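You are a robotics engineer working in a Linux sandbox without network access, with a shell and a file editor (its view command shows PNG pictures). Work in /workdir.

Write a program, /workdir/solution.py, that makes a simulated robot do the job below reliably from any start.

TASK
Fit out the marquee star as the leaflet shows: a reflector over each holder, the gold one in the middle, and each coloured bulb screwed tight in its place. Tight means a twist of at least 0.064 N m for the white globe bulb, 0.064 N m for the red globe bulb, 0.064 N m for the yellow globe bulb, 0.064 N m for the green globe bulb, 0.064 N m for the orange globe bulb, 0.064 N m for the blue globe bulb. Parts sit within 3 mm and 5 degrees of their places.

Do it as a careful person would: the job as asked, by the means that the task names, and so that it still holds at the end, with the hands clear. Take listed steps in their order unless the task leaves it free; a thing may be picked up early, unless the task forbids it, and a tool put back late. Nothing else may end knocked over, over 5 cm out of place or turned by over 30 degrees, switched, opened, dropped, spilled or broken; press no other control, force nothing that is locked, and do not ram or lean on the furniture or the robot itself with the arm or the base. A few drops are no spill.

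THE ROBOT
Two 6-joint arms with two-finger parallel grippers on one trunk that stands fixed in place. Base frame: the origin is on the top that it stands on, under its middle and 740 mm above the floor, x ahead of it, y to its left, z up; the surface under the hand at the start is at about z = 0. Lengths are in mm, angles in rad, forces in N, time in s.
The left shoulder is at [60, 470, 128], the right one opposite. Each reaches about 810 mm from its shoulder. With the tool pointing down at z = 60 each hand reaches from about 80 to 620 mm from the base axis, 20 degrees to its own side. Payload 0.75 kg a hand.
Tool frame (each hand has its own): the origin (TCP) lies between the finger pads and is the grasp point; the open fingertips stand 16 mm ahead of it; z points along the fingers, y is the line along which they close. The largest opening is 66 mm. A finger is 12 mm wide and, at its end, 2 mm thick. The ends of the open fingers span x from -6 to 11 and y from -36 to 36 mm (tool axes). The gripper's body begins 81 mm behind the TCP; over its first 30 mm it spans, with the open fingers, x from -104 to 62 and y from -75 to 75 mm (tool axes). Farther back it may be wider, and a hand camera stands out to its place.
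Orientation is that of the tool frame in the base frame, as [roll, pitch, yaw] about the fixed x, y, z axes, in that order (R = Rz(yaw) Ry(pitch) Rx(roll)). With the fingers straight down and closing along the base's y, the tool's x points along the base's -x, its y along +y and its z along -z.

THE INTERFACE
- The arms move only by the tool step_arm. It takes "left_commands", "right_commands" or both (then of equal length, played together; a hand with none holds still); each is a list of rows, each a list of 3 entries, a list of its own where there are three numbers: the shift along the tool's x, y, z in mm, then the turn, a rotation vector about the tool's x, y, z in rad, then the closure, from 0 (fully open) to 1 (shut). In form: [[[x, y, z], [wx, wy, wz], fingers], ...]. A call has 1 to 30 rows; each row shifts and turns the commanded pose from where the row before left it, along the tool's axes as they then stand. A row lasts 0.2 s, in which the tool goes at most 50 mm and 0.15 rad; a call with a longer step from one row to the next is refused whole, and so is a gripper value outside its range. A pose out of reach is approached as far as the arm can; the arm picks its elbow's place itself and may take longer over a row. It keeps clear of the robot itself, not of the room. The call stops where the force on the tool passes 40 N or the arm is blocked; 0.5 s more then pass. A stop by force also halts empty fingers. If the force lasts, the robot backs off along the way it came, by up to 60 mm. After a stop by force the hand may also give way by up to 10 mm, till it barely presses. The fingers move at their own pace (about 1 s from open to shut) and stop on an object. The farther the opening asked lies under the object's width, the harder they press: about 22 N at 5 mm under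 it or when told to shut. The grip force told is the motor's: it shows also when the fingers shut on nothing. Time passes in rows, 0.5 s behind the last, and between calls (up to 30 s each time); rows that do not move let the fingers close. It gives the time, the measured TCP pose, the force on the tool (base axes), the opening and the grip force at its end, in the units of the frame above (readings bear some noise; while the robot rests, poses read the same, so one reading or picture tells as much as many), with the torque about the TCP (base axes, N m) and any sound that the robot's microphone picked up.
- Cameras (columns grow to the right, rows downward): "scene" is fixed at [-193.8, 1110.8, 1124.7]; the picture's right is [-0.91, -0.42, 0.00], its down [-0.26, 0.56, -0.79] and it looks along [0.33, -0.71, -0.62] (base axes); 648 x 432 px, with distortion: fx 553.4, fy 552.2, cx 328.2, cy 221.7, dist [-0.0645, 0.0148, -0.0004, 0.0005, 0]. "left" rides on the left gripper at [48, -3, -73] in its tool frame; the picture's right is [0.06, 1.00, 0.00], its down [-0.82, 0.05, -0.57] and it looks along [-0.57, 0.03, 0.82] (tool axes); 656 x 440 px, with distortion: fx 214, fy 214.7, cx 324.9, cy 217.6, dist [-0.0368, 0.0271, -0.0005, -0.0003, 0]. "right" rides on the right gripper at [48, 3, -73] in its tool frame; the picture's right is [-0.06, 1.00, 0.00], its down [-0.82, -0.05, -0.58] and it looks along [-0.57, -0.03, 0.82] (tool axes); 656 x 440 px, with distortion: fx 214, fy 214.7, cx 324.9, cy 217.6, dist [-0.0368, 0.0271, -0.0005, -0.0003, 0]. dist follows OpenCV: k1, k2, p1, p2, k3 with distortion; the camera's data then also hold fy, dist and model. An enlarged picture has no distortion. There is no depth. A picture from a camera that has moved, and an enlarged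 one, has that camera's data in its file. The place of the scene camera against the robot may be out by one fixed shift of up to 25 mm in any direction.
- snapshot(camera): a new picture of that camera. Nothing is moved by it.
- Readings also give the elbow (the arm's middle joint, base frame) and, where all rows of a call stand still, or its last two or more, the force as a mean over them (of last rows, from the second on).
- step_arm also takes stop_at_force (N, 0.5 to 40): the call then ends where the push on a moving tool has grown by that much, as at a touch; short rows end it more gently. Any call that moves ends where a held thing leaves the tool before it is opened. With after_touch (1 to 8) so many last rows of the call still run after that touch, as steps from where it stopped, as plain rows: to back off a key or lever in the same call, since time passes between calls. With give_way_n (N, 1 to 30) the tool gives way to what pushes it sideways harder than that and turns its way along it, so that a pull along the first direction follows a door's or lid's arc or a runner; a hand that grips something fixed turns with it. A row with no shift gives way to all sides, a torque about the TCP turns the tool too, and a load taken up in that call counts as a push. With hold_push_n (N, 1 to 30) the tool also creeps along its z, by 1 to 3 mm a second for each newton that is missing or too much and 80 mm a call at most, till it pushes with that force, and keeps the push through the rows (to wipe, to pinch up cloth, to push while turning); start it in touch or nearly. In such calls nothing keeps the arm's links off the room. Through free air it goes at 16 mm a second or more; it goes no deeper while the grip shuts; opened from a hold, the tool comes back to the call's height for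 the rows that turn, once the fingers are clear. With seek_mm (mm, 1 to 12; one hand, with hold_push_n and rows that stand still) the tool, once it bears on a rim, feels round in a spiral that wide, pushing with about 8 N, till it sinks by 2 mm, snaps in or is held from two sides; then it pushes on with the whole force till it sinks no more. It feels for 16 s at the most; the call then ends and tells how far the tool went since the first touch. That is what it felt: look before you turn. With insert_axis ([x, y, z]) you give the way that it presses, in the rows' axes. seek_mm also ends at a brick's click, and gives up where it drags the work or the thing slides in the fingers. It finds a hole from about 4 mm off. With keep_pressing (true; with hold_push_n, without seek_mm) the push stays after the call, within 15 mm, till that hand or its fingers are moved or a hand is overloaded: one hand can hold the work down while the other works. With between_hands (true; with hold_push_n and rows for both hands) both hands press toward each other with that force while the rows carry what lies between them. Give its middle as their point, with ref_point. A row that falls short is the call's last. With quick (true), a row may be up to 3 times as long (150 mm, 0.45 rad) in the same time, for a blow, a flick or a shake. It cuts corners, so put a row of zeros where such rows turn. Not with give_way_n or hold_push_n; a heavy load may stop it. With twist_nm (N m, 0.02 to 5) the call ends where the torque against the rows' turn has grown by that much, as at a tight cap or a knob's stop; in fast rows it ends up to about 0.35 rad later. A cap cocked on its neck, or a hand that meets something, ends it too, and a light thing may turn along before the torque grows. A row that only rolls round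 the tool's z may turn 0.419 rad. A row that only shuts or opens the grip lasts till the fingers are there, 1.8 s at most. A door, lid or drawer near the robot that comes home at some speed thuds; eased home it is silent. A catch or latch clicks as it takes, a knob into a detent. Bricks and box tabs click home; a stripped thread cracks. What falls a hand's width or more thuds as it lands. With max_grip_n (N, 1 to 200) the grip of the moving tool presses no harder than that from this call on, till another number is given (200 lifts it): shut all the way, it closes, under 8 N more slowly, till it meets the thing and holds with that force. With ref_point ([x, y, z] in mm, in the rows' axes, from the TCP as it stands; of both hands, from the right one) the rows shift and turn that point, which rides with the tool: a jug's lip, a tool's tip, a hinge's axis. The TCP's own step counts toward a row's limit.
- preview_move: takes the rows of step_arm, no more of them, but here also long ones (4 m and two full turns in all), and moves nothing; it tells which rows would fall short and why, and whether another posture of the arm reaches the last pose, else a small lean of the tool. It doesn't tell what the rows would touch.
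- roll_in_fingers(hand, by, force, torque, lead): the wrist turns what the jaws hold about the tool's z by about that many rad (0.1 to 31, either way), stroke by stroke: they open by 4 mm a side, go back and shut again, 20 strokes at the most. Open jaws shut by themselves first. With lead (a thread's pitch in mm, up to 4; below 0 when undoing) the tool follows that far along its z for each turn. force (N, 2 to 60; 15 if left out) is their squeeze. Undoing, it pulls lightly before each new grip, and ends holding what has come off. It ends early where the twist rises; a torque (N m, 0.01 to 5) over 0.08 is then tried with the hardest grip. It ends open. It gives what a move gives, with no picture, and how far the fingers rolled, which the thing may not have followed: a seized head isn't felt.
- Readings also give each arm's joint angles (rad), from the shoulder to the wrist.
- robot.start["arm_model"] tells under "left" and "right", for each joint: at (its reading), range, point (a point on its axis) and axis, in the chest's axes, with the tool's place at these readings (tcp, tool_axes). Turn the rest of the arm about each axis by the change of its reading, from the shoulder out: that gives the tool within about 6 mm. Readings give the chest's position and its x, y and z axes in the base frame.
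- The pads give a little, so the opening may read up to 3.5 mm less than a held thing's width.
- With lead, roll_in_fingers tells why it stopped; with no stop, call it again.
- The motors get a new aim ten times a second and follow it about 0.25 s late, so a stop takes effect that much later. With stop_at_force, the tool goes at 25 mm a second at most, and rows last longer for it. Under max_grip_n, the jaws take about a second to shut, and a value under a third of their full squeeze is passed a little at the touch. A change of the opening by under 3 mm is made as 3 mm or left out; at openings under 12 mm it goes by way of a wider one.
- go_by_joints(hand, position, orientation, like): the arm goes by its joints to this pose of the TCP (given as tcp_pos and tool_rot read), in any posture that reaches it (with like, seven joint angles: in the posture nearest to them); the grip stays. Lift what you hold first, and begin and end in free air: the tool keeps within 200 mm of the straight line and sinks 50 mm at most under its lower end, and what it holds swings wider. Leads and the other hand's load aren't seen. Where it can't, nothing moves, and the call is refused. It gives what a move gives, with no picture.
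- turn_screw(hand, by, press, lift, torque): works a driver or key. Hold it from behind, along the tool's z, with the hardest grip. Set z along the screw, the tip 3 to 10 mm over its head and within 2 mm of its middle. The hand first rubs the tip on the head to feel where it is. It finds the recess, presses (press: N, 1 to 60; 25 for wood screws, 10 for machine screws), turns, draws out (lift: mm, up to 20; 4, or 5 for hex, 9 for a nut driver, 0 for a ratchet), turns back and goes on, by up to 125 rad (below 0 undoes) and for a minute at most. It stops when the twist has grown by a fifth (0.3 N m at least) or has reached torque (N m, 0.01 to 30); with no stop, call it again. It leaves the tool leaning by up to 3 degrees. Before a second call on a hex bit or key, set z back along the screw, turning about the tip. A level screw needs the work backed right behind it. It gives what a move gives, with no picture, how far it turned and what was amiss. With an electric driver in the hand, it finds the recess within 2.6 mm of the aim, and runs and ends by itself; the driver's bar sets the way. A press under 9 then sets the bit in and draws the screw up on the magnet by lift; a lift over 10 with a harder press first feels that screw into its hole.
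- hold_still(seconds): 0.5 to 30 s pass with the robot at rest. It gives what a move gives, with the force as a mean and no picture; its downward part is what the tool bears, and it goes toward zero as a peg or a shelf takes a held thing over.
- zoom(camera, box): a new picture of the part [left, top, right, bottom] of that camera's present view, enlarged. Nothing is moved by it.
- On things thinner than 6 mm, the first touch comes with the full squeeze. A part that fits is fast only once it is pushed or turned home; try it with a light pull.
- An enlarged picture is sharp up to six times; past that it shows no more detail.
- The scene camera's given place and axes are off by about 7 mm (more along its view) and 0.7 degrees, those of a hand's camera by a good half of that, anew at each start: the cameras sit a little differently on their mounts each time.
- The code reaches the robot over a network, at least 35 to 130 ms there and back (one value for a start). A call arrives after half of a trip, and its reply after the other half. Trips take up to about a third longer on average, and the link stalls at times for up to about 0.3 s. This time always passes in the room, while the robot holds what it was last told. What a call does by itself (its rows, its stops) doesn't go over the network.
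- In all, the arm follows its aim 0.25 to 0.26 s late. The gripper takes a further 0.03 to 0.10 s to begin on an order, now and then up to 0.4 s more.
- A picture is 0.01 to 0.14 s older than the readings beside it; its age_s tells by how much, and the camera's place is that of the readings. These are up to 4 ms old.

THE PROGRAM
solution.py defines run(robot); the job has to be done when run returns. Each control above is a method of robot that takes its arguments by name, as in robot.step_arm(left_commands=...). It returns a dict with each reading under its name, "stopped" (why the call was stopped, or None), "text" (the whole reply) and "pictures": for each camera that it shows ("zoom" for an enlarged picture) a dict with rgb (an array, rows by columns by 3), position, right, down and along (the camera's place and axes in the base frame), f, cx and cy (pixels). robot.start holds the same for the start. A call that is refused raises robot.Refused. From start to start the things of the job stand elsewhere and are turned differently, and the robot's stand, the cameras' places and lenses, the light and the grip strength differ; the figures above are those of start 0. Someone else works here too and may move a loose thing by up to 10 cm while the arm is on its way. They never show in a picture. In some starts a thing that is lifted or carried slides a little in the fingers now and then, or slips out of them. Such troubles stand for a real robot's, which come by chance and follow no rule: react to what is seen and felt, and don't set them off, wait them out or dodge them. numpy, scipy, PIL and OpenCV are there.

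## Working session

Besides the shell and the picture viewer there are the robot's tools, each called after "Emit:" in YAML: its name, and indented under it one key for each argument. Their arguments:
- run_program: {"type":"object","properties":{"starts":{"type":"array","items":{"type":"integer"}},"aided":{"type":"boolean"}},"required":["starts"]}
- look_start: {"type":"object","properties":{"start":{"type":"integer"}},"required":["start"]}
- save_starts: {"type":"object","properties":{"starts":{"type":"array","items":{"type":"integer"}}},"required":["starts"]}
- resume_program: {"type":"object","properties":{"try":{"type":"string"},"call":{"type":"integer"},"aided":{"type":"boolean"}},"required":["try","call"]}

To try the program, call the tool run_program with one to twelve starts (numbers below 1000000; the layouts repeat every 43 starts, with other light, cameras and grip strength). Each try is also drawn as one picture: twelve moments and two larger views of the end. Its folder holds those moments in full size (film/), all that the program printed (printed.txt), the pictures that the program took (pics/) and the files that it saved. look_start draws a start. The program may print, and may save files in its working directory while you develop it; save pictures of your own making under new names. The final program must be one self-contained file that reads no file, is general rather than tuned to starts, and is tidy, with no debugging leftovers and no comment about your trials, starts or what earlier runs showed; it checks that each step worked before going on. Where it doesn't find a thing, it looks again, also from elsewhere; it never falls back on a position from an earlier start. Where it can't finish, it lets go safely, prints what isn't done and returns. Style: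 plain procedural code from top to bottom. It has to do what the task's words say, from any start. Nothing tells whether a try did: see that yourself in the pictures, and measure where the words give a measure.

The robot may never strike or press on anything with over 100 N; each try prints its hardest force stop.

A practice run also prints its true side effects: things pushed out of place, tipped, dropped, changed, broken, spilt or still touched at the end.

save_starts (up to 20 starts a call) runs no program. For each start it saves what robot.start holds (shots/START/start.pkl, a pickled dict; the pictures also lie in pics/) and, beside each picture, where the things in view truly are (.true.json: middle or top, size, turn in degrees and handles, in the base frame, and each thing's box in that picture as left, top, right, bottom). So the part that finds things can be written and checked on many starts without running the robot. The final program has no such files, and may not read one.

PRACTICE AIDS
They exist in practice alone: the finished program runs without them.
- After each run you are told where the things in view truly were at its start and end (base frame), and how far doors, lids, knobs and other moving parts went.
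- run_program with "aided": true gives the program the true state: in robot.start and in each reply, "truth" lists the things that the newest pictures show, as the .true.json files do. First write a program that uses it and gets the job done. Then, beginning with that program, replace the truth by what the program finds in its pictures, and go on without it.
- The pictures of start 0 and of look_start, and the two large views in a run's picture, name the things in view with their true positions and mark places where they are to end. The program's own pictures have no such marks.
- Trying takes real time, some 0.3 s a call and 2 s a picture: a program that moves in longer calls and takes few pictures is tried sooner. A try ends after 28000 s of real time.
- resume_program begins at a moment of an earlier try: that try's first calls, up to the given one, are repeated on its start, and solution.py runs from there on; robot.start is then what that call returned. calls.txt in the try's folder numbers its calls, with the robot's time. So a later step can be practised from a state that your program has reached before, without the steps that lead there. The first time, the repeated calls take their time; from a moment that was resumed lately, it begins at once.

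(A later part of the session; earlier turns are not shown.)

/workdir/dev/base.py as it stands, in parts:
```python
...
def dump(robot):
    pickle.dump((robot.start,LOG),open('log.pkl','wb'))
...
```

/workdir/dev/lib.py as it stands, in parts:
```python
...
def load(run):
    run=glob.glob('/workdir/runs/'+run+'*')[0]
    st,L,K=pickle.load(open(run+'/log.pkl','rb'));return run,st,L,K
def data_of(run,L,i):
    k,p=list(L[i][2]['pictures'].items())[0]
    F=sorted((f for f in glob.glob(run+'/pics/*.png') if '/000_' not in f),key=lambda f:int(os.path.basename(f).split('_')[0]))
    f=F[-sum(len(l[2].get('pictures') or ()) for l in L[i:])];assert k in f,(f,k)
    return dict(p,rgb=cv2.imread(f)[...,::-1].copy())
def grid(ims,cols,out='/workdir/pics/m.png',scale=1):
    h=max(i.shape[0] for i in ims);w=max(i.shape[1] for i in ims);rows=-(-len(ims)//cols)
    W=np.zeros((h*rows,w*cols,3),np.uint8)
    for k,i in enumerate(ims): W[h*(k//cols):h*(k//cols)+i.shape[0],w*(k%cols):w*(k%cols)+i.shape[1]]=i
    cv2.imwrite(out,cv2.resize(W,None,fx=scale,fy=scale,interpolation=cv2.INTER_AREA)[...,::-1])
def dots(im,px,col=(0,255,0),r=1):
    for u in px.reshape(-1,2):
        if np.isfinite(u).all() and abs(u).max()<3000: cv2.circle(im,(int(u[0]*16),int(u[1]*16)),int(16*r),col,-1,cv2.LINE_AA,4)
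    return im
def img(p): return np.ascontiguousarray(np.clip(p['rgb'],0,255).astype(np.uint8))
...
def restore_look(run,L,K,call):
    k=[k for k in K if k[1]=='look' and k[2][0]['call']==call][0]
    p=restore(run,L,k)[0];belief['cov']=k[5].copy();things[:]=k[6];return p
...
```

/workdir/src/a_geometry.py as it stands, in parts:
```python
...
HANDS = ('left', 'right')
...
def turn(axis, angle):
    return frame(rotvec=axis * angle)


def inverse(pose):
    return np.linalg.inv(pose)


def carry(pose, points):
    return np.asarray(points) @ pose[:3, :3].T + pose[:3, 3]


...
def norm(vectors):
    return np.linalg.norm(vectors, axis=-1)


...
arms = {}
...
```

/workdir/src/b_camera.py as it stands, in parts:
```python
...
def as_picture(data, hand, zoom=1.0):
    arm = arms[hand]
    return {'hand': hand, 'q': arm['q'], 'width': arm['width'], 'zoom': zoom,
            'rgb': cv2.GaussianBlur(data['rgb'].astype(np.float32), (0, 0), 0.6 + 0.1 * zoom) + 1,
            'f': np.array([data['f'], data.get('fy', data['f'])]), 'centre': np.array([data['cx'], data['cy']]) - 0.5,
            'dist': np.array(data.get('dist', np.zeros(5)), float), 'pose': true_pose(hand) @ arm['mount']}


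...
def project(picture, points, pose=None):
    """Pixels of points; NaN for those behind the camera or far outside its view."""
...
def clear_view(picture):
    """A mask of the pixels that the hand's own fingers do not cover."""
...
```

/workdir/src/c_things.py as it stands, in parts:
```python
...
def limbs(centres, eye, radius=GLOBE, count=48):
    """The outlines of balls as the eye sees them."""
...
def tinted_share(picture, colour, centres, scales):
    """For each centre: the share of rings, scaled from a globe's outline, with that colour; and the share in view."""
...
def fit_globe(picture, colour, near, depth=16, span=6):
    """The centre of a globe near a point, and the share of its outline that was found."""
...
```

```bash
cd /workdir; cat src/f_handling.py
```

```text
# ---------------------------------------------------------------- picking up and setting down

# Per kind of part: the openings to take it and to let it go with, the grip force, and the opening that it then shows.
OPENING = {'reflector': OPEN, 'bulb': 58.0}
RELEASE = {'reflector': 59.0, 'bulb': 52.0}
GRIP_FORCE = {'reflector': 10, 'bulb': 8}
HELD_WIDTH = {'reflector': 49.0, 'bulb': 37.8}
# Heights of the origins over a holder's top: of a seated reflector, and of a bulb set in and screwed home.
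REFLECTOR_SEATED, BULB_SET_IN, BULB_HOME = 1.5, 32.8, 25.0
# Places of the board's frame at which a part may be laid down.
RESTING_PLACES = [(x, y, MAT_Z if abs(y) < MAT_HALF[1] else 0) for y in (-267, -440, -480, 200, 250, 300, -160)
                  for x in (0, -60, 60, -110, 110)]


def holder_pose(holder, height=0.0):
    return placed(STAR) @ frame(HOLDERS[holder] + Z * height)


def offset_from(holder, pose):
    """Where a pose's origin is against a holder's top."""
    return pose[:3, 3] - holder_pose(holder)[:3, 3]


def seat_height(thing):
    return REFLECTOR_SEATED if thing['kind'] == 'reflector' else BULB_SET_IN


def nearest_hand(point):
    return min(HANDS, key=lambda hand: norm(point - SHOULDER[hand]))


def holding(hand, grip, pose, width, ignore, **margins):
    """The cost and pose of the tool that best holds a part, with this grip, at a pose; the part may spin."""
    tools = [pose @ turn(Z, spin) @ inverse(grip) for spin in np.arange(0, 360, 12) * DEG]
    leans = [np.pi - tilt_of(tool) for tool in tools]
    candidates = [(lean / 2, tool) for lean, tool in zip(leans, tools) if lean < 50 * DEG]
    return choose_pose(hand, candidates, width, ignore, **margins)


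def plan_grasp(thing, grips, target=None):
    """The cost, hand and tool pose of taking a part by one of the (cost, grip) pairs, so that it can go to a target."""
    kind, best = thing['kind'], (np.inf, None, None)
    for hand in HANDS:
        for cost, grip in grips:
            if cost >= best[0]:
                continue
            more, tool = holding(hand, grip, thing['pose'], OPENING[kind], [thing], least=6)
            if tool is not None and target is not None:
                more += holding(hand, grip, target, RELEASE[kind], [thing])[0]
            if cost + more < best[0]:
                best = (cost + more, hand, tool)
    return best


def free_places(thing):
    """Points of the board or the table with nothing near, the nearest first."""
    places = carry(placed(BOARD), RESTING_PLACES)
    places = places[scene_distance(places + Z * 38, [thing]) > 34]
    return places[np.argsort(norm(places - thing['pose'][:3, 3]))]


def move_on(robot, hand, goal):
    stopped = slide(robot, hand, goal)
    require(not stopped, stopped)


def refit_reflector(picture, pose):
    """The pose of a reflector that is at this one, or tipped from it, in an enlarged picture; None if it is not there."""
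    across = picture['pose'][:3, 0] @ pose[:3, :3]
    for tips in ([0], [-12, 12, -24, 24]):
        fits = [fit_thing('reflector', pose @ turn(across, tip * DEG), [picture], *search) for tip in tips
                for search in ((2, 0.06, (4, 2.5, 1.5, 1, 1)), (4, 0.2, (10, 6, 4, 2.5, 1.5, 1, 1)))]
        found, counts = max(fits, key=lambda fit: fit[1][0, 0])
        say('refit', picture['call'], counts.ravel())  # DEV
        if counts[0, 0] > 0.55 * max(counts[0, 1], 60):
            return found
    return None


def refit_bulb(picture, pose, colour):
    """The pose of a bulb that is at or near this one in an enlarged picture; None if it is not there."""
    centre = find_globe(picture, colour, pose[:3, 3])
    if centre is None:
        return None
    pose = frame(centre - pose[:3, 3]) @ pose
    found, counts = fit_thing('bulb', pose, [picture], 1, 0.05, (2, 1.2, 1))
    say('refit', picture['call'], counts.ravel())  # DEV
    if counts[1, 0] < 0.6 * counts[1, 1]:
        axes = [pose[:3, :3] @ axis for axis in axes_between(0, 42 * DEG, 6 * DEG)]
        turned, more = search_axis([picture], [centre], colour, axes)
        say('searched', more.ravel(), 'turned by %.1f' % (angle_between(turned[:3, 2], pose[:3, 2]) / DEG))  # DEV
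        if more[1, 0] > max(0.6 * more[1, 1], counts[1, 0] + 2):
            found, counts = turned, more
    return found if counts[1, 0] >= 10 else pose


def refit(picture, thing):
    if thing['kind'] == 'reflector':
        return refit_reflector(picture, thing['pose'])
    return refit_bulb(picture, thing['pose'], thing['colour'])


def grips_it(hand, kind):
    return abs(arms[hand]['width'] - HELD_WIDTH[kind]) < 2.5


def measure_held(robot, hand):
    """Finds how the part lies in the fingers."""
    thing = arms[hand]['held']
    require(grips_it(hand, thing['kind']), 'the part has slipped out')
    middle = carry(true_pose(hand) @ thing['grip'], -Z * 8)
    picture = look(robot, hand, middle, 32)[1]
    pose = refit(picture, thing)
    require(pose is not None, 'the part does not show in the fingers')
    thing.update(pose=pose, grip=inverse(true_pose(hand)) @ pose)
    kp('held', [picture], thing['kind'], thing['colour'], pose); say('grip', thing['grip'][:3, 3], thing['grip'][:3, 2] / DEG, 'tilt %.1f' % (tilt_of(pose) / DEG))  # DEV


def hover(robot, hand, thing, tool):
    """Looks at a part from just above the tool pose that takes it; returns that pose corrected, or None if it needs planning anew."""
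    use(robot, hand)
    if abs(arms[hand]['width'] - OPENING[thing['kind']]) > 2:
        set_grip(robot, hand, OPENING[thing['kind']])
    travel(robot, hand, raised(tool, 42))
    before = thing['pose']
    pictures = look(robot, hand, before[:3, 3], 40)
    pose = refit(pictures[1], thing)
    if pose is None and thing['kind'] == 'reflector':
        pose = refit_reflector(pictures[1], search_reflector(pictures[:1], before[:3, 3], 24)[0])
    kp('hover', pictures[1:], thing['kind'], thing['colour'], pose)  # DEV
    if pose is None:
        forget(thing)
    require(pose is not None, 'the part is no longer where it was')
    thing['pose'], shift = pose, pose[:3, 3] - before[:3, 3]
    say('hover shift', shift, 'turn %.1f' % (angle_between(pose[:3, 2], before[:3, 2]) / DEG))  # DEV
    return frame(shift) @ tool if norm(shift) < 6 and angle_between(pose[:3, 2], before[:3, 2]) < 8 * DEG else None


def pick_up(robot, thing, target, grips, other_grips):
    """Takes a part, by a grip that gets it to the target or else by one of the others, and lifts it; returns the hand."""
    kind = thing['kind']
    for _ in range(4):
        _, hand, tool = plan_grasp(thing, grips, target)
        if hand is None:
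            _, hand, tool = plan_grasp(thing, other_grips)
        require(hand, 'the part cannot be got at')
        say('planned', hand, (inverse(tool) @ thing['pose'])[:3, 2] / DEG, 'lean %.0f' % (180 - tilt_of(tool) / DEG))  # DEV
        tool = hover(robot, hand, thing, tool)
        if tool is not None:
            break
    require(tool is not None, 'the part does not look the same twice')
    point = carry(inverse(tool), thing['pose'][:3, 3])
    move_on(robot, hand, tool)
    settle(robot, hand, tool, point, 1.3)
    rep(hand, 'at part', tool, point)  # DEV
    thing.update(seat=None, grip=inverse(true_pose(hand)) @ thing['pose'])
    thing['grip'][1, 3] = 0
    arms[hand]['held'] = thing
    set_grip(robot, hand, 0, max_grip_n=GRIP_FORCE[kind])
    require(grips_it(hand, kind), 'the fingers did not close on the part')
    move_on(robot, hand, raised(true_pose(hand), 25))
    measure_held(robot, hand)
    return hand


def let_go(robot, hand):
    """Opens the fingers and lifts them clear."""
    arm = arms[hand]
    thing, arm['held'] = arm['held'], None
    thing['pose'] = true_pose(hand) @ thing['grip']
    set_grip(robot, hand, RELEASE[thing['kind']])
    move_on(robot, hand, raised(true_pose(hand), 40))


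def put_down(robot, hand, tool):
    """Sets the held part down with the tool at this pose."""
    require(tool is not None, 'there is no room to lay a part down')
    thing = arms[hand]['held']
    travel(robot, hand, raised(tool, 25))
    look(robot, hand)
    move_on(robot, hand, raised(tool, 5))
    sink(robot, hand, raised(tool, -2), thing['grip'][:3, 3])
    rep(hand, 'put down', tool, thing['grip'][:3, 3])  # DEV
    let_go(robot, hand)


def carry_to(robot, hand, holder, depth):
    """Carries the held part to a little above a holder; tells whether its grip allows that."""
    thing = arms[hand]['held']
    tool = holding(hand, thing['grip'], holder_pose(holder, seat_height(thing)), RELEASE[thing['kind']], [thing],
                   least=4, room=-0.05)[1]
    if tool is None:
        return False
    travel(robot, hand, raised(tool, depth - seat_height(thing) + 20))
    measure_held(robot, hand)
    return True


def tool_over(hand, holder, height):
    """The tool pose nearest to the present one that holds the part upright at this height over a holder."""
    grip = arms[hand]['held']['grip']
    pose = true_pose(hand) @ grip
    upright = swing(pose[:3, 2], Z) @ pose
    upright[:3, 3] = holder_pose(holder, height)[:3, 3]
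    return upright @ inverse(grip)


def line_up(robot, hand, holder, depth):
    """Brings the held part's lower end, which lies depth under its origin, just over a holder's mouth."""
    thing = arms[hand]['held']
    for _ in range(10):
        goal, end = tool_over(hand, holder, depth), carry(thing['grip'], -Z * depth)
        error, aside = miss(hand, goal, end), norm(final_steps(hand, goal, end)[2])
        say('line up', error, 'aside %.2f' % aside)  # DEV
        q = readings_for(hand, goal)
        require(joint_room(q) > -0.1 and clearance(hand, q, arms[hand]['width'], [thing]) > 3, 'the grip no longer serves')
        if tilt_of(thing['pose']) > 2.5 * DEG or aside > 5 or not -12 < error[2] < -1:
            move_on(robot, hand, raised(goal, 8))
        elif aside > 0.95:
            steer(robot, hand, goal, end, 0.75)
        else:
            return
        measure_held(robot, hand)
    raise RuntimeError('the part could not be lined up with its holder')


def lift_again(robot, hand):
    move_on(robot, hand, raised(true_pose(hand), 14))
    measure_held(robot, hand)


# ---------------------------------------------------------------- the reflectors

def reflector_grip(lean):
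    """The fingers take a reflector by its outer wall, their tips 11 mm under its rim."""
    pad = np.array([3.5 + 3 * np.sin(lean), 0, 12])
    depth = 11.3 - 5 * np.cos(lean) - (5.5 - 3 * abs(np.sin(lean))) * abs(np.sin(lean))
    return inverse(tool_pose(-Z * depth, 0, lean) @ frame(-pad))


REFLECTOR_GRIPS = [(abs(lean - 10) / 100 + (abs(lean - 10) / 45) ** 3, reflector_grip(lean * DEG))
                   for lean in (10, 0, 20, -10, 28, 35, -20, 42, -30)]


def plan_laying_flat(hand, reflector):
    """The tool pose that lays the held reflector on a free place."""
    plans = [holding(hand, reflector['grip'], frame(place + Z * BOWL_DEPTH), RELEASE['reflector'], [reflector], least=3)
             for place in free_places(reflector)[:12]]
    return min([(cost + number / 10, tool) for number, (cost, tool) in enumerate(plans)] + [(np.inf, None)],
               key=lambda plan: plan[0])[1]


def put_on(robot, hand, holder):
    """Lowers the held reflector over a holder; tells whether the holder has come through its hole."""
    thing = arms[hand]['held']
    line_up(robot, hand, holder, BOWL_DEPTH)
    end = carry(thing['grip'], -Z * BOWL_DEPTH)
    entry, goal = tool_over(hand, holder, BOWL_DEPTH - 3), tool_over(hand, holder, REFLECTOR_SEATED - 1)
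    aim = arms[hand]['aim']
    send(robot, hand, [aim + final_steps(hand, entry, end)[0], aim + sum(final_steps(hand, goal, end)[:2])])
    doubt_star(0.3)
    measure_held(robot, hand)
    offset = offset_from(holder, thing['pose'] @ frame(-Z * BOWL_DEPTH))
    rep(hand, 'put on', goal, end); say('offset', offset, 'tilt %.1f' % (tilt_of(thing['pose']) / DEG))  # DEV
    return offset[2] < -7 and norm(offset[:2]) < 3.5


def check_seat(picture, reflector, holder):
    """Notes whether a reflector shows seated on a holder, and where."""
    pose = refit_reflector(picture, holder_pose(holder, REFLECTOR_SEATED))
    require(pose is not None, 'the reflector does not show on its holder')
    offset = offset_from(holder, pose)
    say('seated', holder, offset, '%.1f' % (tilt_of(pose) / DEG))  # DEV
    seated = norm(offset[:2]) < 2.5 and offset[2] < REFLECTOR_SEATED + 2.8 and tilt_of(pose) < 4.5 * DEG
    seat = frame(carry(inverse(placed(STAR)), pose[:3, 3])) if seated else None
    things.append(dict(reflector, pose=pose, seat=seat))
    require(seated, 'the reflector is not seated')


def reflector_on(holder):
    return next((thing for thing in things if is_seated(thing) and norm(thing['seat'][:3, 3] - HOLDERS[holder]) < 20), None)


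def fit_reflector(robot, holder):
    loose = loose_parts(robot, 'reflector', 'silver' if holder else 'gold')
    target = holder_pose(holder, REFLECTOR_SEATED)
    in_the_way = [thing for thing in loose if thing['pose'][2, 3] > RIM_Z]
    reflector = min(in_the_way or loose, key=lambda thing: min(plan_grasp(thing, REFLECTOR_GRIPS, target)[0],
                                                               9 + plan_grasp(thing, REFLECTOR_GRIPS)[0]))
    hand = pick_up(robot, reflector, target, REFLECTOR_GRIPS, REFLECTOR_GRIPS)
    require(carry_to(robot, hand, holder, BOWL_DEPTH), 'the grip does not serve')
    for _ in range(3):
        if put_on(robot, hand, holder):
            break
        lift_again(robot, hand)
    else:
        raise RuntimeError('the reflector did not go over its holder')
    let_go(robot, hand)
    forget(reflector)
    check_seat(look(robot, hand, target[:3, 3], 35)[1], reflector, holder)
```

```bash
cd /workdir; cat src/g_bulbs.py src/h_main.py; cat mk.sh res.sh; cat dev/lib.py; ls dev; ls
```

```text
# ---------------------------------------------------------------- the bulbs

def bulb_grip(angle, side):
    """The fingers take a bulb by its globe, its cap that far from their direction and that far round from the camera."""
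    return frame([1.5, 0, 3]) @ swing(Z, -heading(side * DEG) * np.sin(angle * DEG) - Z * np.cos(angle * DEG))


# With the first grips the camera sees the cap go into a holder; the others only serve to lay a bulb down better.
FITTING_GRIPS = [(abs(angle - 32) / 40 + abs(side) / 50, bulb_grip(angle, side))
                 for side in (0, 25, -25) for angle in (32, 38, 26, 44)]
TURNING_GRIPS = [(abs(angle - 75) / 100 + abs(side) / 150, bulb_grip(angle, side))
                 for side in (0, 28, -28, 180, 152, -152) for angle in (75, 60, 90, 105, 45, 120, 135)]
LYING_TILT = 64 * DEG
# A screwing stroke: the wrist's angles at its start and end, and how much farther it may go to finish.
STROKE_START, STROKE_END, FOLLOW_THROUGH = -2.8, 2.1, 0.75
# The rise of the twist that ends a stroke, and the twist that has to show, friction included, on a tight bulb (N m).
TWIST_STOP, TWIST_TIGHT = 0.13, 0.16


def view_globe(robot, hand, bulb, distance, facing=None, dip=0.0):
    """An enlarged picture of a bulb; takes over where its globe is."""
    place = bulb['pose'][:3, 3]
    pose = viewpoint(hand, place, distance, facing, dip)
    require(pose is not None, 'a bulb is out of sight')
    travel(robot, hand, pose)
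    pictures = look(robot, hand, place, 55)
    centre = search_globe(pictures, bulb['colour'], place)
    kp('globe', pictures, bulb['colour'], place, centre)  # DEV
    if centre is None:
        forget(bulb)
    require(centre is not None, 'the bulb is no longer where it was')
    bulb['pose'] = frame(centre - place) @ bulb['pose']
    return pictures[1], centre


def examine_bulb(robot, bulb):
    """Finds how a bulb stands or lies, from above and from beside it."""
    hand = nearest_hand(bulb['pose'][:3, 3])
    use(robot, hand)
    above, centre = view_globe(robot, hand, bulb, 70)
    if norm(carry(placed(BOARD), RACK_HOLES + Z * COLLAR_END) - centre).min() < 7:
        bulb['pose'] = frame(centre)
        return
    axes = axes_between(48 * DEG, 140 * DEG)
    bulb['pose'] = search_axis([above], [centre], bulb['colour'], axes)[0]
    out = outward(hand, centre)
    across = (np.arctan2(*bulb['pose'][1::-1, 2]) - out) % np.pi - np.pi / 2
    beside, second = view_globe(robot, hand, bulb, 55, out + across, 20 * DEG)
    bulb['pose'], counts = search_axis([above, beside], [centre, second], bulb['colour'], axes)
    say('lies', bulb['pose'][:3, 3], 'tilt %.0f way %.0f' % (tilt_of(bulb['pose']) / DEG, np.arctan2(*bulb['pose'][1::-1, 2]) / DEG), counts.ravel())  # DEV


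def plan_turning(hand, bulb):
    """The tool pose that lays the held bulb down best for a grip that fits it."""
    best = (np.inf, None)
    for number, place in enumerate(free_places(bulb)):
        for way in np.arange(0, 360, 15) * DEG:
            spot = frame(place + Z * GLOBE, Z * way)
            cost = number / 10 + min(3, *(cost + holding(hand, grip, spot @ turn(Y, LYING_TILT), OPENING['bulb'], [bulb], least=10)[0]
                                           for cost, grip in FITTING_GRIPS[:2]))
            for more_tilt in np.array([3, 20, 40]) * DEG:
                if cost + 3 * more_tilt < best[0]:
                    more, tool = holding(hand, bulb['grip'], spot @ turn(Y, LYING_TILT + more_tilt), RELEASE['bulb'], [bulb])
                    best = min(best, (cost + 3 * more_tilt + more, tool), key=lambda entry: entry[0])
        if best[0] < 1.6 + number / 5:
            break
    say('turning cost %.2f' % best[0], number)  # DEV
    return best[1]


def set_in(robot, hand, holder):
    """Lowers the held bulb's cap into a holder; tells whether it is in."""
    bulb = arms[hand]['held']
    line_up(robot, hand, holder, CAP_END)
    for _ in range(3):
        sink(robot, hand, tool_over(hand, holder, BULB_SET_IN - 2.5), carry(bulb['grip'], -Z * CAP_END))
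        measure_held(robot, hand)
        globe, tip = offset_from(holder, bulb['pose']), offset_from(holder, bulb['pose'] @ frame(-Z * CAP_END))
        say('set in: globe', globe, 'tip', tip)  # DEV
        if norm(tip[:2]) > 2.5 or tilt_of(bulb['pose']) > 9 * DEG:
            return False
        if globe[2] < BULB_SET_IN + 1.3:
            return True
    return False


def insert_bulb(robot, bulb, holder):
    """Takes a bulb to its holder and leaves it standing there, laying it down first if its grip does not serve."""
    for _ in range(4):
        examine_bulb(robot, bulb)
        hand = pick_up(robot, bulb, holder_pose(holder, BULB_SET_IN), FITTING_GRIPS, TURNING_GRIPS)
        cap = -bulb['grip'][:3, 2]
        if cap[0] > 0.3 and cap[2] > 0.6 and carry_to(robot, hand, holder, CAP_END):
            break
        put_down(robot, hand, plan_turning(hand, bulb))
    else:
        raise RuntimeError('the bulb could not be taken by a grip that fits it')
    for _ in range(4):
        if set_in(robot, hand, holder):
            break
        lift_again(robot, hand)
    else:
        raise RuntimeError('the cap did not go into its holder')
    let_go(robot, hand)
    bulb['seat'] = frame(HOLDERS[holder] + Z * BULB_SET_IN)


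def roll(robot, hand, angle, step=0.4, **options):
    """Turns the tool about its own axis; returns why it was stopped, or None."""
    arm = arms[hand]
    count = int(abs(angle) / step) + 1
    rows = [[[0, 0, 0], [0, 0, angle / count], arm['closure']]] * count
    stopped = note(robot.step_arm(**{hand + '_commands': rows}, **options))['stopped']
    arm['aim'] = arm['aim'] + np.eye(6)[5] * angle
    if stopped:
        forget_aim(hand)
    return stopped


def twist_on(hand):
    """The torque that works against screwing in."""
    reply = arms[hand]['reply']
    return -read_pose(reply, hand)[:3, 2] @ reply[hand + '_torque']


def screwing_pose(hand, centre, wrist):
    """The tool upright round a globe, with its last joint at this angle."""
    pose = tool_pose(centre + Z * 2, outward(hand, centre))
    return pose @ turn(Z, wrist - readings_for(hand, pose)[5])


def above_globe(hand, centre, wrist):
    """A pose over a globe, leaning a little so that the arm reaches it."""
    lean = swing(-Z, heading(outward(hand, centre)) * 0.15 - Z)
    return frame(centre + Z * 42) @ lean @ frame(-centre) @ screwing_pose(hand, centre, wrist)


def globe_height(robot, hand, bulb, holder):
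    """How high the globe of a bulb that stands in a holder is over the holder's top."""
    picture = look(robot, hand, bulb['pose'][:3, 3], 32)[1]
    centre = find_globe(picture, bulb['colour'], bulb['pose'][:3, 3])
    offset = np.full(3, np.inf) if centre is None else offset_from(holder, frame(centre))
    kp('on', [picture], bulb['colour'], centre); say('globe on', picture['call'], offset)  # DEV
    standing = norm(offset[:2]) < 4.5 and offset[2] < CAP_END + 1
    if not standing:
        forget(bulb)
    require(standing, 'the bulb does not stand in its holder')
    bulb['seat'] = frame(HOLDERS[holder] + Z * offset[2])
    return offset[2]


def stroke(robot, hand, holder, height):
    """Grips the globe, turns it on and lets go; tells whether the twist rose to tight.

    A stop on torque sets the wrist back, so a plain turn has to follow, in which the light grip slips."""
    arm = arms[hand]
    goal = screwing_pose(hand, holder_pose(holder, height)[:3, 3], arm['q'][5])
    settle(robot, hand, goal, Z * 2, 1.0)
    rep(hand, 'settled', goal, Z * 2)  # DEV
    set_grip(robot, hand, 0, max_grip_n=10)
    require(grips_it(hand, 'bulb'), 'the fingers did not close on the bulb')
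    if height > BULB_SET_IN - 3:
        sink(robot, hand, raised(true_pose(hand), -2.5), Z * 2)
    start, tight = arm['q'][5], False
    stopped = roll(robot, hand, STROKE_END - start, twist_nm=TWIST_STOP)
    rep(hand, 'stroke %.2f' % (arm['q'][5] - start))  # DEV
    if stopped and height < BULB_HOME + 5:
        roll(robot, hand, FOLLOW_THROUGH, 0.1)
        tight = twist_on(hand) > TWIST_TIGHT
        rep(hand, 'twist %.2f' % twist_on(hand))  # DEV
        doubt_star(1.0)
    elif stopped:
        roll(robot, hand, max(STROKE_START - arm['q'][5], -2.0))
    set_grip(robot, hand, RELEASE['bulb'])
    return tight


def screw_in(robot, bulb, holder):
    """Screws a bulb home stroke by stroke, until the twist has risen and the globe is all the way down."""
    centre = holder_pose(holder, BULB_SET_IN)[:3, 3]
    hand = max(HANDS, key=lambda hand: readings_for(hand, screwing_pose(hand, centre, 0))[2])
    use(robot, hand)
    set_grip(robot, hand, RELEASE['bulb'])
    travel(robot, hand, above_globe(hand, centre, STROKE_START))
    height = globe_height(robot, hand, bulb, holder)
    move_on(robot, hand, screwing_pose(hand, holder_pose(holder, height + 2)[:3, 3], STROKE_START))
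    for _ in range(10):
        height = globe_height(robot, hand, bulb, holder)
        if stroke(robot, hand, holder, height) and globe_height(robot, hand, bulb, holder) < BULB_HOME + 2:
            bulb['tight'] = True
            break
        roll(robot, hand, STROKE_START - arms[hand]['q'][5])
    move_on(robot, hand, above_globe(hand, bulb['pose'][:3, 3], arms[hand]['q'][5]))
    require(bulb.get('tight'), 'the bulb did not get tight')


def bulb_in(holder):
    return next((bulb for bulb in parts('bulb', COLOURS[holder]) if bulb['seat'] is not None), None)


def is_tight(holder):
    return bulb_in(holder) is not None and bulb_in(holder).get('tight', False)


def fit_bulb(robot, holder):
    if bulb_in(holder) is None:
        insert_bulb(robot, loose_parts(robot, 'bulb', COLOURS[holder])[0], holder)
    screw_in(robot, bulb_in(holder), holder)


# ---------------------------------------------------------------- the job

def free_hand(robot, hand):
    """After a trouble: lays down what the hand still holds, or opens it, and takes it up."""
    arm = arms[hand]
    thing = arm['held']
    if thing is not None:
        set_grip(robot, hand, 0)
        if grips_it(hand, thing['kind']):
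            slide(robot, hand, raised(true_pose(hand), 20))
            plan = plan_laying_flat if thing['kind'] == 'reflector' else plan_turning
            put_down(robot, hand, plan(hand, thing))
            return
        forget(thing)
        arm['held'] = None
        set_grip(robot, hand, OPENING[thing['kind']])
    elif arm['closure'] > 0.5:
        set_grip(robot, hand, RELEASE['bulb'])
    height = true_pose(hand)[2, 3]
    if height < 125:
        slide(robot, hand, raised(true_pose(hand), min(130 - height, 50)))


def attempt(robot, step, *arguments):
    """Runs a step; after a trouble it frees the hands. Tells whether the step went through."""
    try:
        say('===', step.__name__, *arguments)  # DEV
        step(robot, *arguments)
        return True
    except (RuntimeError, robot.Refused) as trouble:
        print('%s: %s' % (step.__name__, trouble))
        say('TROUBLE', step.__name__, trouble)  # DEV
    for hand in HANDS:
        for _ in range(3):
            try:
                free_hand(robot, hand)
                break
            except (RuntimeError, robot.Refused) as trouble:
                print('free_hand: %s' % trouble)
                say('TROUBLE free_hand', trouble)  # DEV
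    return False


def bulb_order(holder):
    """The middle bulb first, while there is room round it; then those that stand highest."""
    return holder > 0, -max([bulb['pose'][2, 3] for bulb in parts('bulb', COLOURS[holder])], default=0)


def run(robot):
    wake_arms(robot)
    if attempt(robot, get_bearings):
        for _ in range(4):
            for holder in (0, 5, 1, 4, 2, 3):
                for _ in range(2):
                    if reflector_on(holder) is None:
                        attempt(robot, fit_reflector, holder)
                        checkpoint('%d' % len(_LOG))  # DEV
        for _ in range(4):
            for holder in sorted(range(len(HOLDERS)), key=bulb_order):
                for _ in range(2):
                    if reflector_on(holder) is not None and not is_tight(holder):
                        attempt(robot, fit_bulb, holder)
                        checkpoint('%d' % len(_LOG))  # DEV
    for hand in HANDS:
        attempt(robot, park, hand)
    for holder, colour in enumerate(COLOURS):
        if reflector_on(holder) is None:
            print('Not done: the reflector for the %s bulb.' % colour)
        if not is_tight(holder):
            print('Not done: the %s bulb.' % colour)
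#!/bin/bash
./build.sh src/*.py dev/common.py "$@" && python3 -m pyflakes solution.py 2>/dev/null | grep -v "_LOG\|redefinition" | head
#!/bin/bash
# res.sh RUN CALL : dev build that resumes from a checkpoint
cat > dev/_res.py <<EOT

def wake_arms(robot): resume(robot,'$1/cp_$2')
def get_bearings(robot): pass
EOT
./mk.sh dev/_res.py
import sys,pickle,glob,os
for f in sorted(glob.glob('/workdir/src/*.py')): exec(compile(open(f).read(),f,'exec'))
np.set_printoptions(precision=2,suppress=True,linewidth=220)
def load(run):
    run=glob.glob('/workdir/runs/'+run+'*')[0]
    st,L,K=pickle.load(open(run+'/log.pkl','rb'));return run,st,L,K
def data_of(run,L,i):
    k,p=list(L[i][2]['pictures'].items())[0]
    F=sorted((f for f in glob.glob(run+'/pics/*.png') if '/000_' not in f),key=lambda f:int(os.path.basename(f).split('_')[0]))
    f=F[-sum(len(l[2].get('pictures') or ()) for l in L[i:])];assert k in f,(f,k)
    return dict(p,rgb=cv2.imread(f)[...,::-1].copy())
def grid(ims,cols,out='/workdir/pics/m.png',scale=1):
    h=max(i.shape[0] for i in ims);w=max(i.shape[1] for i in ims);rows=-(-len(ims)//cols)
    W=np.zeros((h*rows,w*cols,3),np.uint8)
    for k,i in enumerate(ims): W[h*(k//cols):h*(k//cols)+i.shape[0],w*(k%cols):w*(k%cols)+i.shape[1]]=i
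    cv2.imwrite(out,cv2.resize(W,None,fx=scale,fy=scale,interpolation=cv2.INTER_AREA)[...,::-1])
def dots(im,px,col=(0,255,0),r=1):
    for u in px.reshape(-1,2):
        if np.isfinite(u).all() and abs(u).max()<3000: cv2.circle(im,(int(u[0]*16),int(u[1]*16)),int(16*r),col,-1,cv2.LINE_AA,4)
    return im
def img(p): return np.ascontiguousarray(np.clip(p['rgb'],0,255).astype(np.uint8))
class Fake:
    def __init__(s,st): s.start=st
    def go_by_joints(s,**k): return s.start
def restore(run,L,k):
    """k = keep record from kp -> pictures"""
    for h in HANDS: arms[h]['mount']=k[3][h]
    belief['mean']=k[4].copy();P=[]
    for m in k[2]:
        p=as_picture(data_of(run,L,m['call']),m['hand'],m['zoom']);p.update(m);P.append(p)
    return P
def show(p,kind=None,pose=None,crop=None):
    im=img(p)
    if pose is not None:
        for _,_,px in outline(kind,pose,p): dots(im,px)
    return im
def say(*a): pass
def kp(*a): pass
def rep(*a): pass
def from_cp(path):
    b,a,t,extra=pickle.load(open(glob.glob('/workdir/runs/'+path+'.pkl')[0],'rb'));belief.update(b);arms.update(a);things[:]=t
def kl(*a): pass
def restore_look(run,L,K,call):
    k=[k for k in K if k[1]=='look' and k[2][0]['call']==call][0]
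    p=restore(run,L,k)[0];belief['cov']=k[5].copy();things[:]=k[6];return p
def show_marks(p):
    im=img(p);m=without_things(p,things),without_things(p,[t for t in things if not is_seated(t)])
    for sh,kind,px in landmarks(*m,p['pose'],belief['mean']):
        px=px.reshape(-1,2)
        if len(px): dots(im,px[in_view(sh,px)],r=.6)
    return im
base.py
cal.py
common.py
e1.py
e2.py
e3.py
e4.py
e5.py
e6.py
e7.py
e8.py
e9.py
harness.py
kin0.py
lib.py
x1.py
__pycache__
all.pkl
all2.pkl
build.sh
ctx.py
dev
ed.py
fails.py
leaf.py
mk.sh
mont.py
pics
res.sh
runs
shots
sm.py
solution.py
src
start0
t1.py
t10.py
t11.py
t12.py
t13.py
t14.py
t15.py
t16.py
t17.py
t18.py
t19.py
t2.py
t20.py
t21.py
t22.py
t23.py
t24.py
t25.py
t26.py
t27.py
t28.py
t29.py
t3.py
t30.py
t31.py
t32.py
t33.py
t4.py
t5.py
t6.py
t7.py
t8.py
t9.py
tr.py
tr2.py
v1.py
```

```bash
cd /workdir; cat dev/common.py dev/harness.py build.sh fails.py v1.py ctx.py sm.py ed.py; ls runs; ls runs/022_start0 | head -30; nproc
```

```text
def kp(tag,P,*a): keep(tag,[{k:v for k,v in p.items() if k in('hand','q','width','zoom','f','centre','dist','pose','call')} for p in P],{h:arms[h]['mount'] for h in HANDS},belief['mean'].copy(),*a)
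_as_picture=as_picture
def as_picture(*a,**k):
    p=_as_picture(*a,**k);p['call']=len(_LOG)-1;return p
def dev_truth(robot):
    T=robot.start['truth'];s=[t for t in T if t['name']=='marquee star'][0]
    M=placed(STAR)@frame(-(np.array(s['centre'])-[23.6,0,0])*[1,1,0])
    return [(t['name'].split()[0],'bulb' if 'bulb' in t['name'] else 'reflector',carry(M,t['centre']),t['tilt']) for t in T if 'bulb' in t['name'] or 'reflector' in t['name']]
def rep(hand,tag,goal=None,pt=(0,0,0)):
    r=arms[hand]['reply'];say(tag,'tcp',carry(true_pose(hand),pt),'miss',miss(hand,goal,pt) if goal is not None else '','F',np.array(r[hand+'_ft_force']),'T',np.array(r[hand+'_torque']),'w',r[hand+'_grip_width'],r[hand+'_grasp_force'],r.get('sound',''))
def watch(robot,hand,pt,tag,radius=35):
    P=look(robot,hand,pt,radius);kp(tag,P);say('watch',tag,P[1]['call'])
def tru(r,name):
    return [(t['centre'],t['yaw'],t['tilt']) for t in r.get('truth',[]) if t['name'].startswith(name)]
import copy as _copy
def kl(p): keep('look',[{k:v for k,v in p.items() if k in('hand','q','width','zoom','f','centre','dist','pose','call')}],{h:arms[h]['mount'] for h in HANDS},belief['mean'].copy(),belief['cov'].copy(),_copy.deepcopy(things))


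import pickle as _pickle, time as _time, traceback as _tb
np.set_printoptions(precision=2, suppress=True, linewidth=220)
_OUT = open('out.txt', 'w')
_LOG = []
_KEEP = []
def say(*a):
    print('[%d %.0f]' % (len(_LOG), arms['left']['reply']['time'] if arms.get('left', {}).get('reply') else 0), *a, file=_OUT, flush=True)
def keep(*a): _KEEP.append((len(_LOG),) + a)
def checkpoint(name, extra=None):
    slim = {h: {k: ({a: b for a, b in v.items() if a != 'pictures'} if k == 'reply' else v) for k, v in arms[h].items()} for h in arms}
    _pickle.dump((belief, slim, things, extra), open('cp_%s.pkl' % name, 'wb')); say('CHECKPOINT', name, 'after call', len(_LOG))
def resume(robot, path):
    b, a, t, extra = _pickle.load(open('/workdir/runs/' + path + '.pkl', 'rb'))
    belief.update(b); arms.update(a); things[:] = t
    return extra
class _Rec:
    def __init__(s, r): s._r = r; s.start = r.start; s.Refused = r.Refused
    def __getattr__(s, name):
        def call(**kw):
            r = getattr(s._r, name)(**kw)
            slim = dict(r)
            if r.get('pictures'): slim['pictures'] = {k: {a: b for a, b in p.items() if a != 'rgb'} for k, p in r['pictures'].items()}
            _LOG.append((name, kw, slim, {h: np.array(arms[h].get('aim', np.zeros(6))) for h in arms}))
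            if r.get('stopped'): say('STOPPED', name, r['stopped'])
            return r
        return call
_run = run
def run(robot):
    try: _run(_Rec(robot))
    except Exception: say(_tb.format_exc()); print('CRASH', _tb.format_exc()[-300:])
    _pickle.dump((robot.start, _LOG, _KEEP), open('log.pkl', 'wb'))
#!/bin/bash
# build.sh files... -> solution.py (dev build with harness)
cat "$@" dev/harness.py > solution.py
python3 -m py_compile solution.py
exec(open('dev/lib.py').read())
import re
# fails.py RUN 'text' cols scale [back]: last enlarged picture before each such trouble
ims=[]
for d in sorted(glob.glob('runs/%s*'%sys.argv[1])):
    run,st,L,K=load(d[5:]);seen=0
    for l in open(d+'/out.txt'):
        if 'TROUBLE' in l and sys.argv[2] in l:
            i=int(re.match(r'\[(\d+)',l)[1])-1
            while not L[i][2].get('pictures'): i-=1
            seen+=1
            if seen>int(sys.argv[5]) : continue
            im=data_of(run,L,i)['rgb'];cv2.putText(im,'%s:%d'%(d.split('start')[1],i),(5,30),0,1.1,(0,255,0),2);ims.append(im)
grid(ims,int(sys.argv[3]),scale=float(sys.argv[4]))
exec(open('dev/lib.py').read())
run,st,L,K=load(sys.argv[1]);cols=int(sys.argv[2]);sc=float(sys.argv[3]);ims=[]
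for i in map(int,sys.argv[4:]):
    if i>=len(L) or not L[i][2].get('pictures'): print('no picture',i);continue
    im=data_of(run,L,i)['rgb'];cv2.putText(im,str(i),(5,25),0,.9,(0,255,0),2);ims.append(im)
grid(ims,cols,scale=sc)
import sys,glob,re
f=glob.glob('/workdir/runs/%s*/out.txt'%sys.argv[1])[0];a,b=int(sys.argv[2]),int(sys.argv[3]);skip=sys.argv[4] if len(sys.argv)>4 else ' look '
for l in open(f):
    m=re.match(r'\[(\d+) ',l)
    if m and a<=int(m[1])<=b and not re.search(skip,l): print(l.rstrip()[:150])
import sys,glob,re
for f in sorted(glob.glob('/workdir/runs/%s*/out.txt'%sys.argv[1])):
    L=open(f).read().splitlines();print('---',f.split('/')[-2],L[-1][:12], 'twists',' '.join(re.search(r'twist (\S+)',l)[1] for l in L if '] twist' in l))
    last=''
    for l in L:
        if '===' in l: last=l.split('=== ')[1]
        if 'TROUBLE' in l or 'Error' in l or ('STOPPED' in l and 'torque grew' not in l): print('  ',last,'|',l[:190])
    p=open(f.replace('out.txt','printed.txt')).read()
    if 'Not done' in p: print('   ',' '.join(l for l in p.splitlines() if 'Not done' in l))
def sub(f,a,b):
    f='/workdir/src/'+f if '/' not in f else f
    s=open(f).read();assert s.count(a)==1,(f,a,s.count(a));open(f,'w').write(s.replace(a,b))
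def between(f,a,b,new):
    f='/workdir/src/'+f if '/' not in f else f
    s=open(f).read();assert s.count(a)==1,(f,a,s.count(a));i=s.index(a);j=s.index(b,i+1) if b else len(s);open(f,'w').write(s[:i]+new+s[j:])
002_start1
004_start2
005_start0
006_start2
006_start8
007_start8
008_start1
008_start3
008_start4
008_start5
009_start0
009_start5
009_start6
010_start0
010_start5
010_start6
011_start5
012_start0
012_start14
012_start23
012_start5
012_start6
013_start17
014_start17
015_start17
016_start0
016_start11
016_start14
016_start20
016_start26
016_start29
016_start5
016_start6
016_start7
016_start9
017_start14
017_start17
017_start5
018_start5
019_start17
019_start5
020_start14
020_start17
020_start5
021_start17
022_start0
022_start14
022_start17
022_start23
022_start4
022_start5
calls.txt
cp_1014.pkl
cp_1021.pkl
cp_1022.pkl
cp_1023.pkl
cp_1024.pkl
cp_1025.pkl
cp_1026.pkl
cp_1027.pkl
cp_1034.pkl
cp_1041.pkl
cp_1042.pkl
cp_1043.pkl
cp_1044.pkl
cp_1045.pkl
cp_1046.pkl
cp_1047.pkl
cp_1054.pkl
cp_1061.pkl
cp_139.pkl
cp_182.pkl
cp_232.pkl
cp_267.pkl
cp_364.pkl
cp_397.pkl
cp_423.pkl
cp_488.pkl
cp_576.pkl
cp_598.pkl
cp_64.pkl
2
```

```bash
cd /workdir; cat > t34.py <<'EOF'
exec(open('dev/lib.py').read())
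import re,copy
# collect all in-hand bulb pictures of given runs: (run, call, picture, thing, ok)
out=[]
for d in sorted(sum([glob.glob('runs/%s*'%r) for r in sys.argv[1:]],[])):
    run,st,L,K=load(d[5:])
    held={k[2][0]['call']:k for k in K if k[1]=='held'}
    bad=[]
    for l in open(d+'/out.txt'):
        if 'TROUBLE' in l and 'does not show in the fingers' in l:
            i=int(re.match(r'\[(\d+)',l)[1])-1
            bad.append(i)
    for c in sorted(list(held)+bad):
        if c in held and held[c][5]!='bulb': continue
        p=restore_look(run,L,K,c-1);hand=p['hand']
        arms[hand]['q']=p['q'];arms[hand]['width']=p['width']
        tool=p['pose']@inverse(arms[hand]['mount'])
        t=min(things,key=lambda t:norm(t['pose'][:3,3]-tool[:3,3]))
        if t['kind']!='bulb': continue
        dd=data_of(run,L,c);z=as_picture(dd,hand,dd['f']/p['f'][0]);z['pose']=arms[hand]['mount'].copy();z['call']=c
        z['rgb']=z['rgb'].astype(np.float16)
        clear_view(z)
        res=None
        if c in held:
            k=held[c];res=k[3][hand]@inverse(k[2][0]['pose'])@k[7]
        out.append(dict(run=d[5:],call=c,pic=z,grip=t['grip'],colour=t['colour'],res=res,mount=arms[hand]['mount'].copy(),tool=tool))
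print(len(out),sum(o['res'] is None for o in out))
pickle.dump(out,open('held.pkl','wb'))
EOF
cat >> dev/lib.py <<'EOF'
for _h in HANDS: arms.setdefault(_h,{})
EOF
time python3 t34.py 022
```

```text
Traceback (most recent call last):
  File "/workdir/t34.py", line 15, in <module>
    p=restore_look(run,L,K,c-1);hand=p['hand']
  File "<string>", line 45, in restore_look
  File "<string>", line 30, in restore
  File "/workdir/src/b_camera.py", line 11, in as_picture
    return {'hand': hand, 'q': arm['q'], 'width': arm['width'], 'zoom': zoom,
                               ~~~^^^^^
KeyError: 'q'

real	0m0.552s
user	0m0.701s
sys	0m0.038s
```

```bash
cd /workdir; sed -i 's/^for _h in HANDS: arms.setdefault(_h,{})/for _h in HANDS: arms.setdefault(_h,{"q":np.zeros(6),"width":66.0})/' dev/lib.py; time python3 t34.py 022
cat > t35.py <<'EOF'
exec(open('dev/lib.py').read())
O=pickle.load(open('held.pkl','rb'));ims=[]
for o in O:
    if o['res'] is not None: continue
    p=o['pic'];p['rgb']=p['rgb'].astype(np.float32);arms[p['hand']]['mount']=o['mount']
    near=o['grip'][:3,3]
    c,share=fit_globe(p,o['colour'],near,8,6);tint=tinted_share(p,o['colour'],c[None],(0.35,0.8))[0]
    print(o['run'],o['call'],o['colour'],near,c,'%.2f'%share,tint,p['width'])
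    im=img(p);im[p['clear']==0]//=2
    dots(im,project(p,limbs(near[None],p['pose'][:3,3])),(255,0,255),2);dots(im,project(p,limbs(c[None],p['pose'][:3,3])),(0,255,0),2)
    cv2.putText(im,'%s:%d'%(o['run'][9:],o['call']),(5,30),0,1.1,(0,255,0),2);ims.append(im)
grid(ims,3,scale=.7)
EOF
python3 t35.py
```

```text
253 12
022_start0 572 red [0.96 0.04 2.68] [ 0.8  -0.49  2.13] 0.29 [0.29] 38.4
022_start0 589 yellow [0.19 0.   4.1 ] [ 1.67 -0.61 -0.47] 0.41 [0.93] 36.9
022_start0 675 orange [ 2.15 -0.03  0.58] [ 7.35  2.08 -6.7 ] 0.33 [0.66] 37.2
022_start14 636 blue [2.32 0.   0.41] [ 1.06 -0.01  1.77] 0.48 [0.35] 37.0
022_start17 367 white [ 2.8  -0.06  7.84] [3.62 0.   9.56] 0.92 [0.59] 38.1
022_start17 458 red [0.77 0.   1.55] [-0.56  0.09  1.01] 0.91 [0.65] 38.1
022_start17 553 yellow [3.3  0.   4.24] [2.08 0.05 2.8 ] 0.94 [0.74] 38.1
022_start23 663 green [0.97 0.   2.45] [ 0.74 -0.01  2.15] 0.52 [0.74] 37.4
022_start23 827 orange [ 1.65  0.29 -0.  ] [-0.61 -5.13 -6.78] 0.26 [0.55] 35.4
022_start5 407 green [2.15 0.   3.16] [-1.03  0.88  4.32] 0.49 [0.76] 38.2
022_start5 595 red [1.51 0.   4.98] [ 0.66 -0.56 12.12] 0.74 [0.83] 38.9
022_start5 827 blue [0.97 0.   0.8 ] [0.39 0.16 2.28] 0.52 [0.35] 36.7
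real	0m12.043s
user	0m9.888s
sys	0m1.958s
```

View /workdir/pics/m.png

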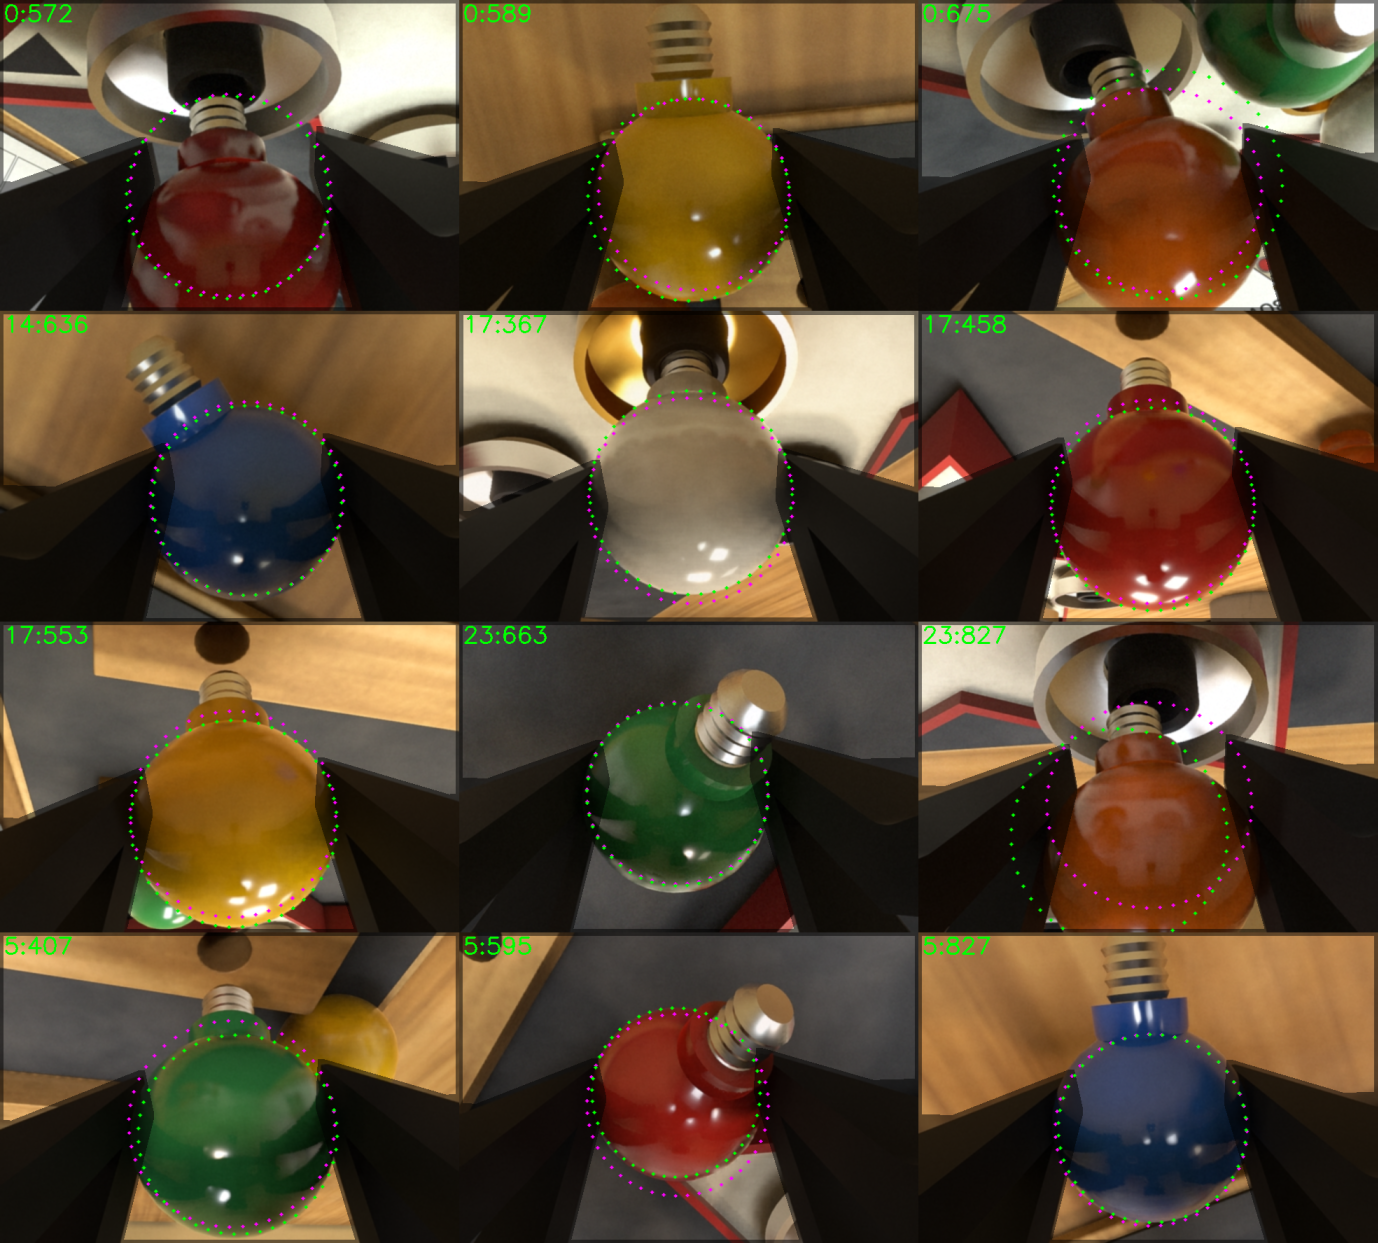

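```bash
cd /workdir; cat > t36.py <<'EOF'
exec(open('dev/lib.py').read())
O=pickle.load(open('held.pkl','rb'));ims=[]
for o in O:
    if o['res'] is not None or o['call'] not in (367,458,553): continue
    p=o['pic'];p['rgb']=p['rgb'].astype(np.float32);arms[p['hand']]['mount']=o['mount']
    for T in (np.eye(4),o['tool'],o['tool']@turn(Z,.3)):
        p['pose']=T@o['mount'];near=carry(T,o['grip'][:3,3])
        c,share=fit_globe(p,o['colour'],near,8,6)
        print(o['call'],carry(inverse(T),c),share)
EOF
python3 t36.py; python3 ctx.py 022_start17 360 368 xx
```

```text
367 [3.62 0.   9.56] 0.9166666666666666
367 [-0.15 -0.12 13.76] 0.47368421052631576
367 [ 3.62 -0.11  7.15] 0.29411764705882354
458 [-0.56  0.09  1.01] 0.9117647058823529
458 [0.85 0.75 1.46] 0.36363636363636365
458 [-2.25  0.19  2.59] 0.7058823529411765
553 [2.08 0.05 2.8 ] 0.9411764705882353
553 [2.12 0.01 2.74] 0.9393939393939394
553 [2.07 0.05 2.8 ] 1.0
[361 390] look right 360 [20 20  9 33 12 20  0  0  0  0 24 93]
[362 390] refit 361 [31 34 17 20]
[362 390] grip [ 2.75 -0.04  7.91] [-29.78  -0.57 -48.95] tilt 0.3
[362 390] line up [ 0.22  0.19 -1.58] aside 0.54
[364 391] look right 363 [21 21 16 29  9 19  0  0  0  0 25 90]
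[365 391] refit 364 [33 34 16 20]
[365 391] grip [ 2.8  -0.06  7.84] [-29.67  -0.52 -49.01] tilt 0.3
[365 391] set in: globe [-0.79 -1.19 35.03] tip [-0.93 -1.14 -0.77]
[367 392] look right 366 [19 19 17 29  6 21  0  0  0  0 23 91]
[368 392] TROUBLE fit_bulb the part does not show in the fingers
```

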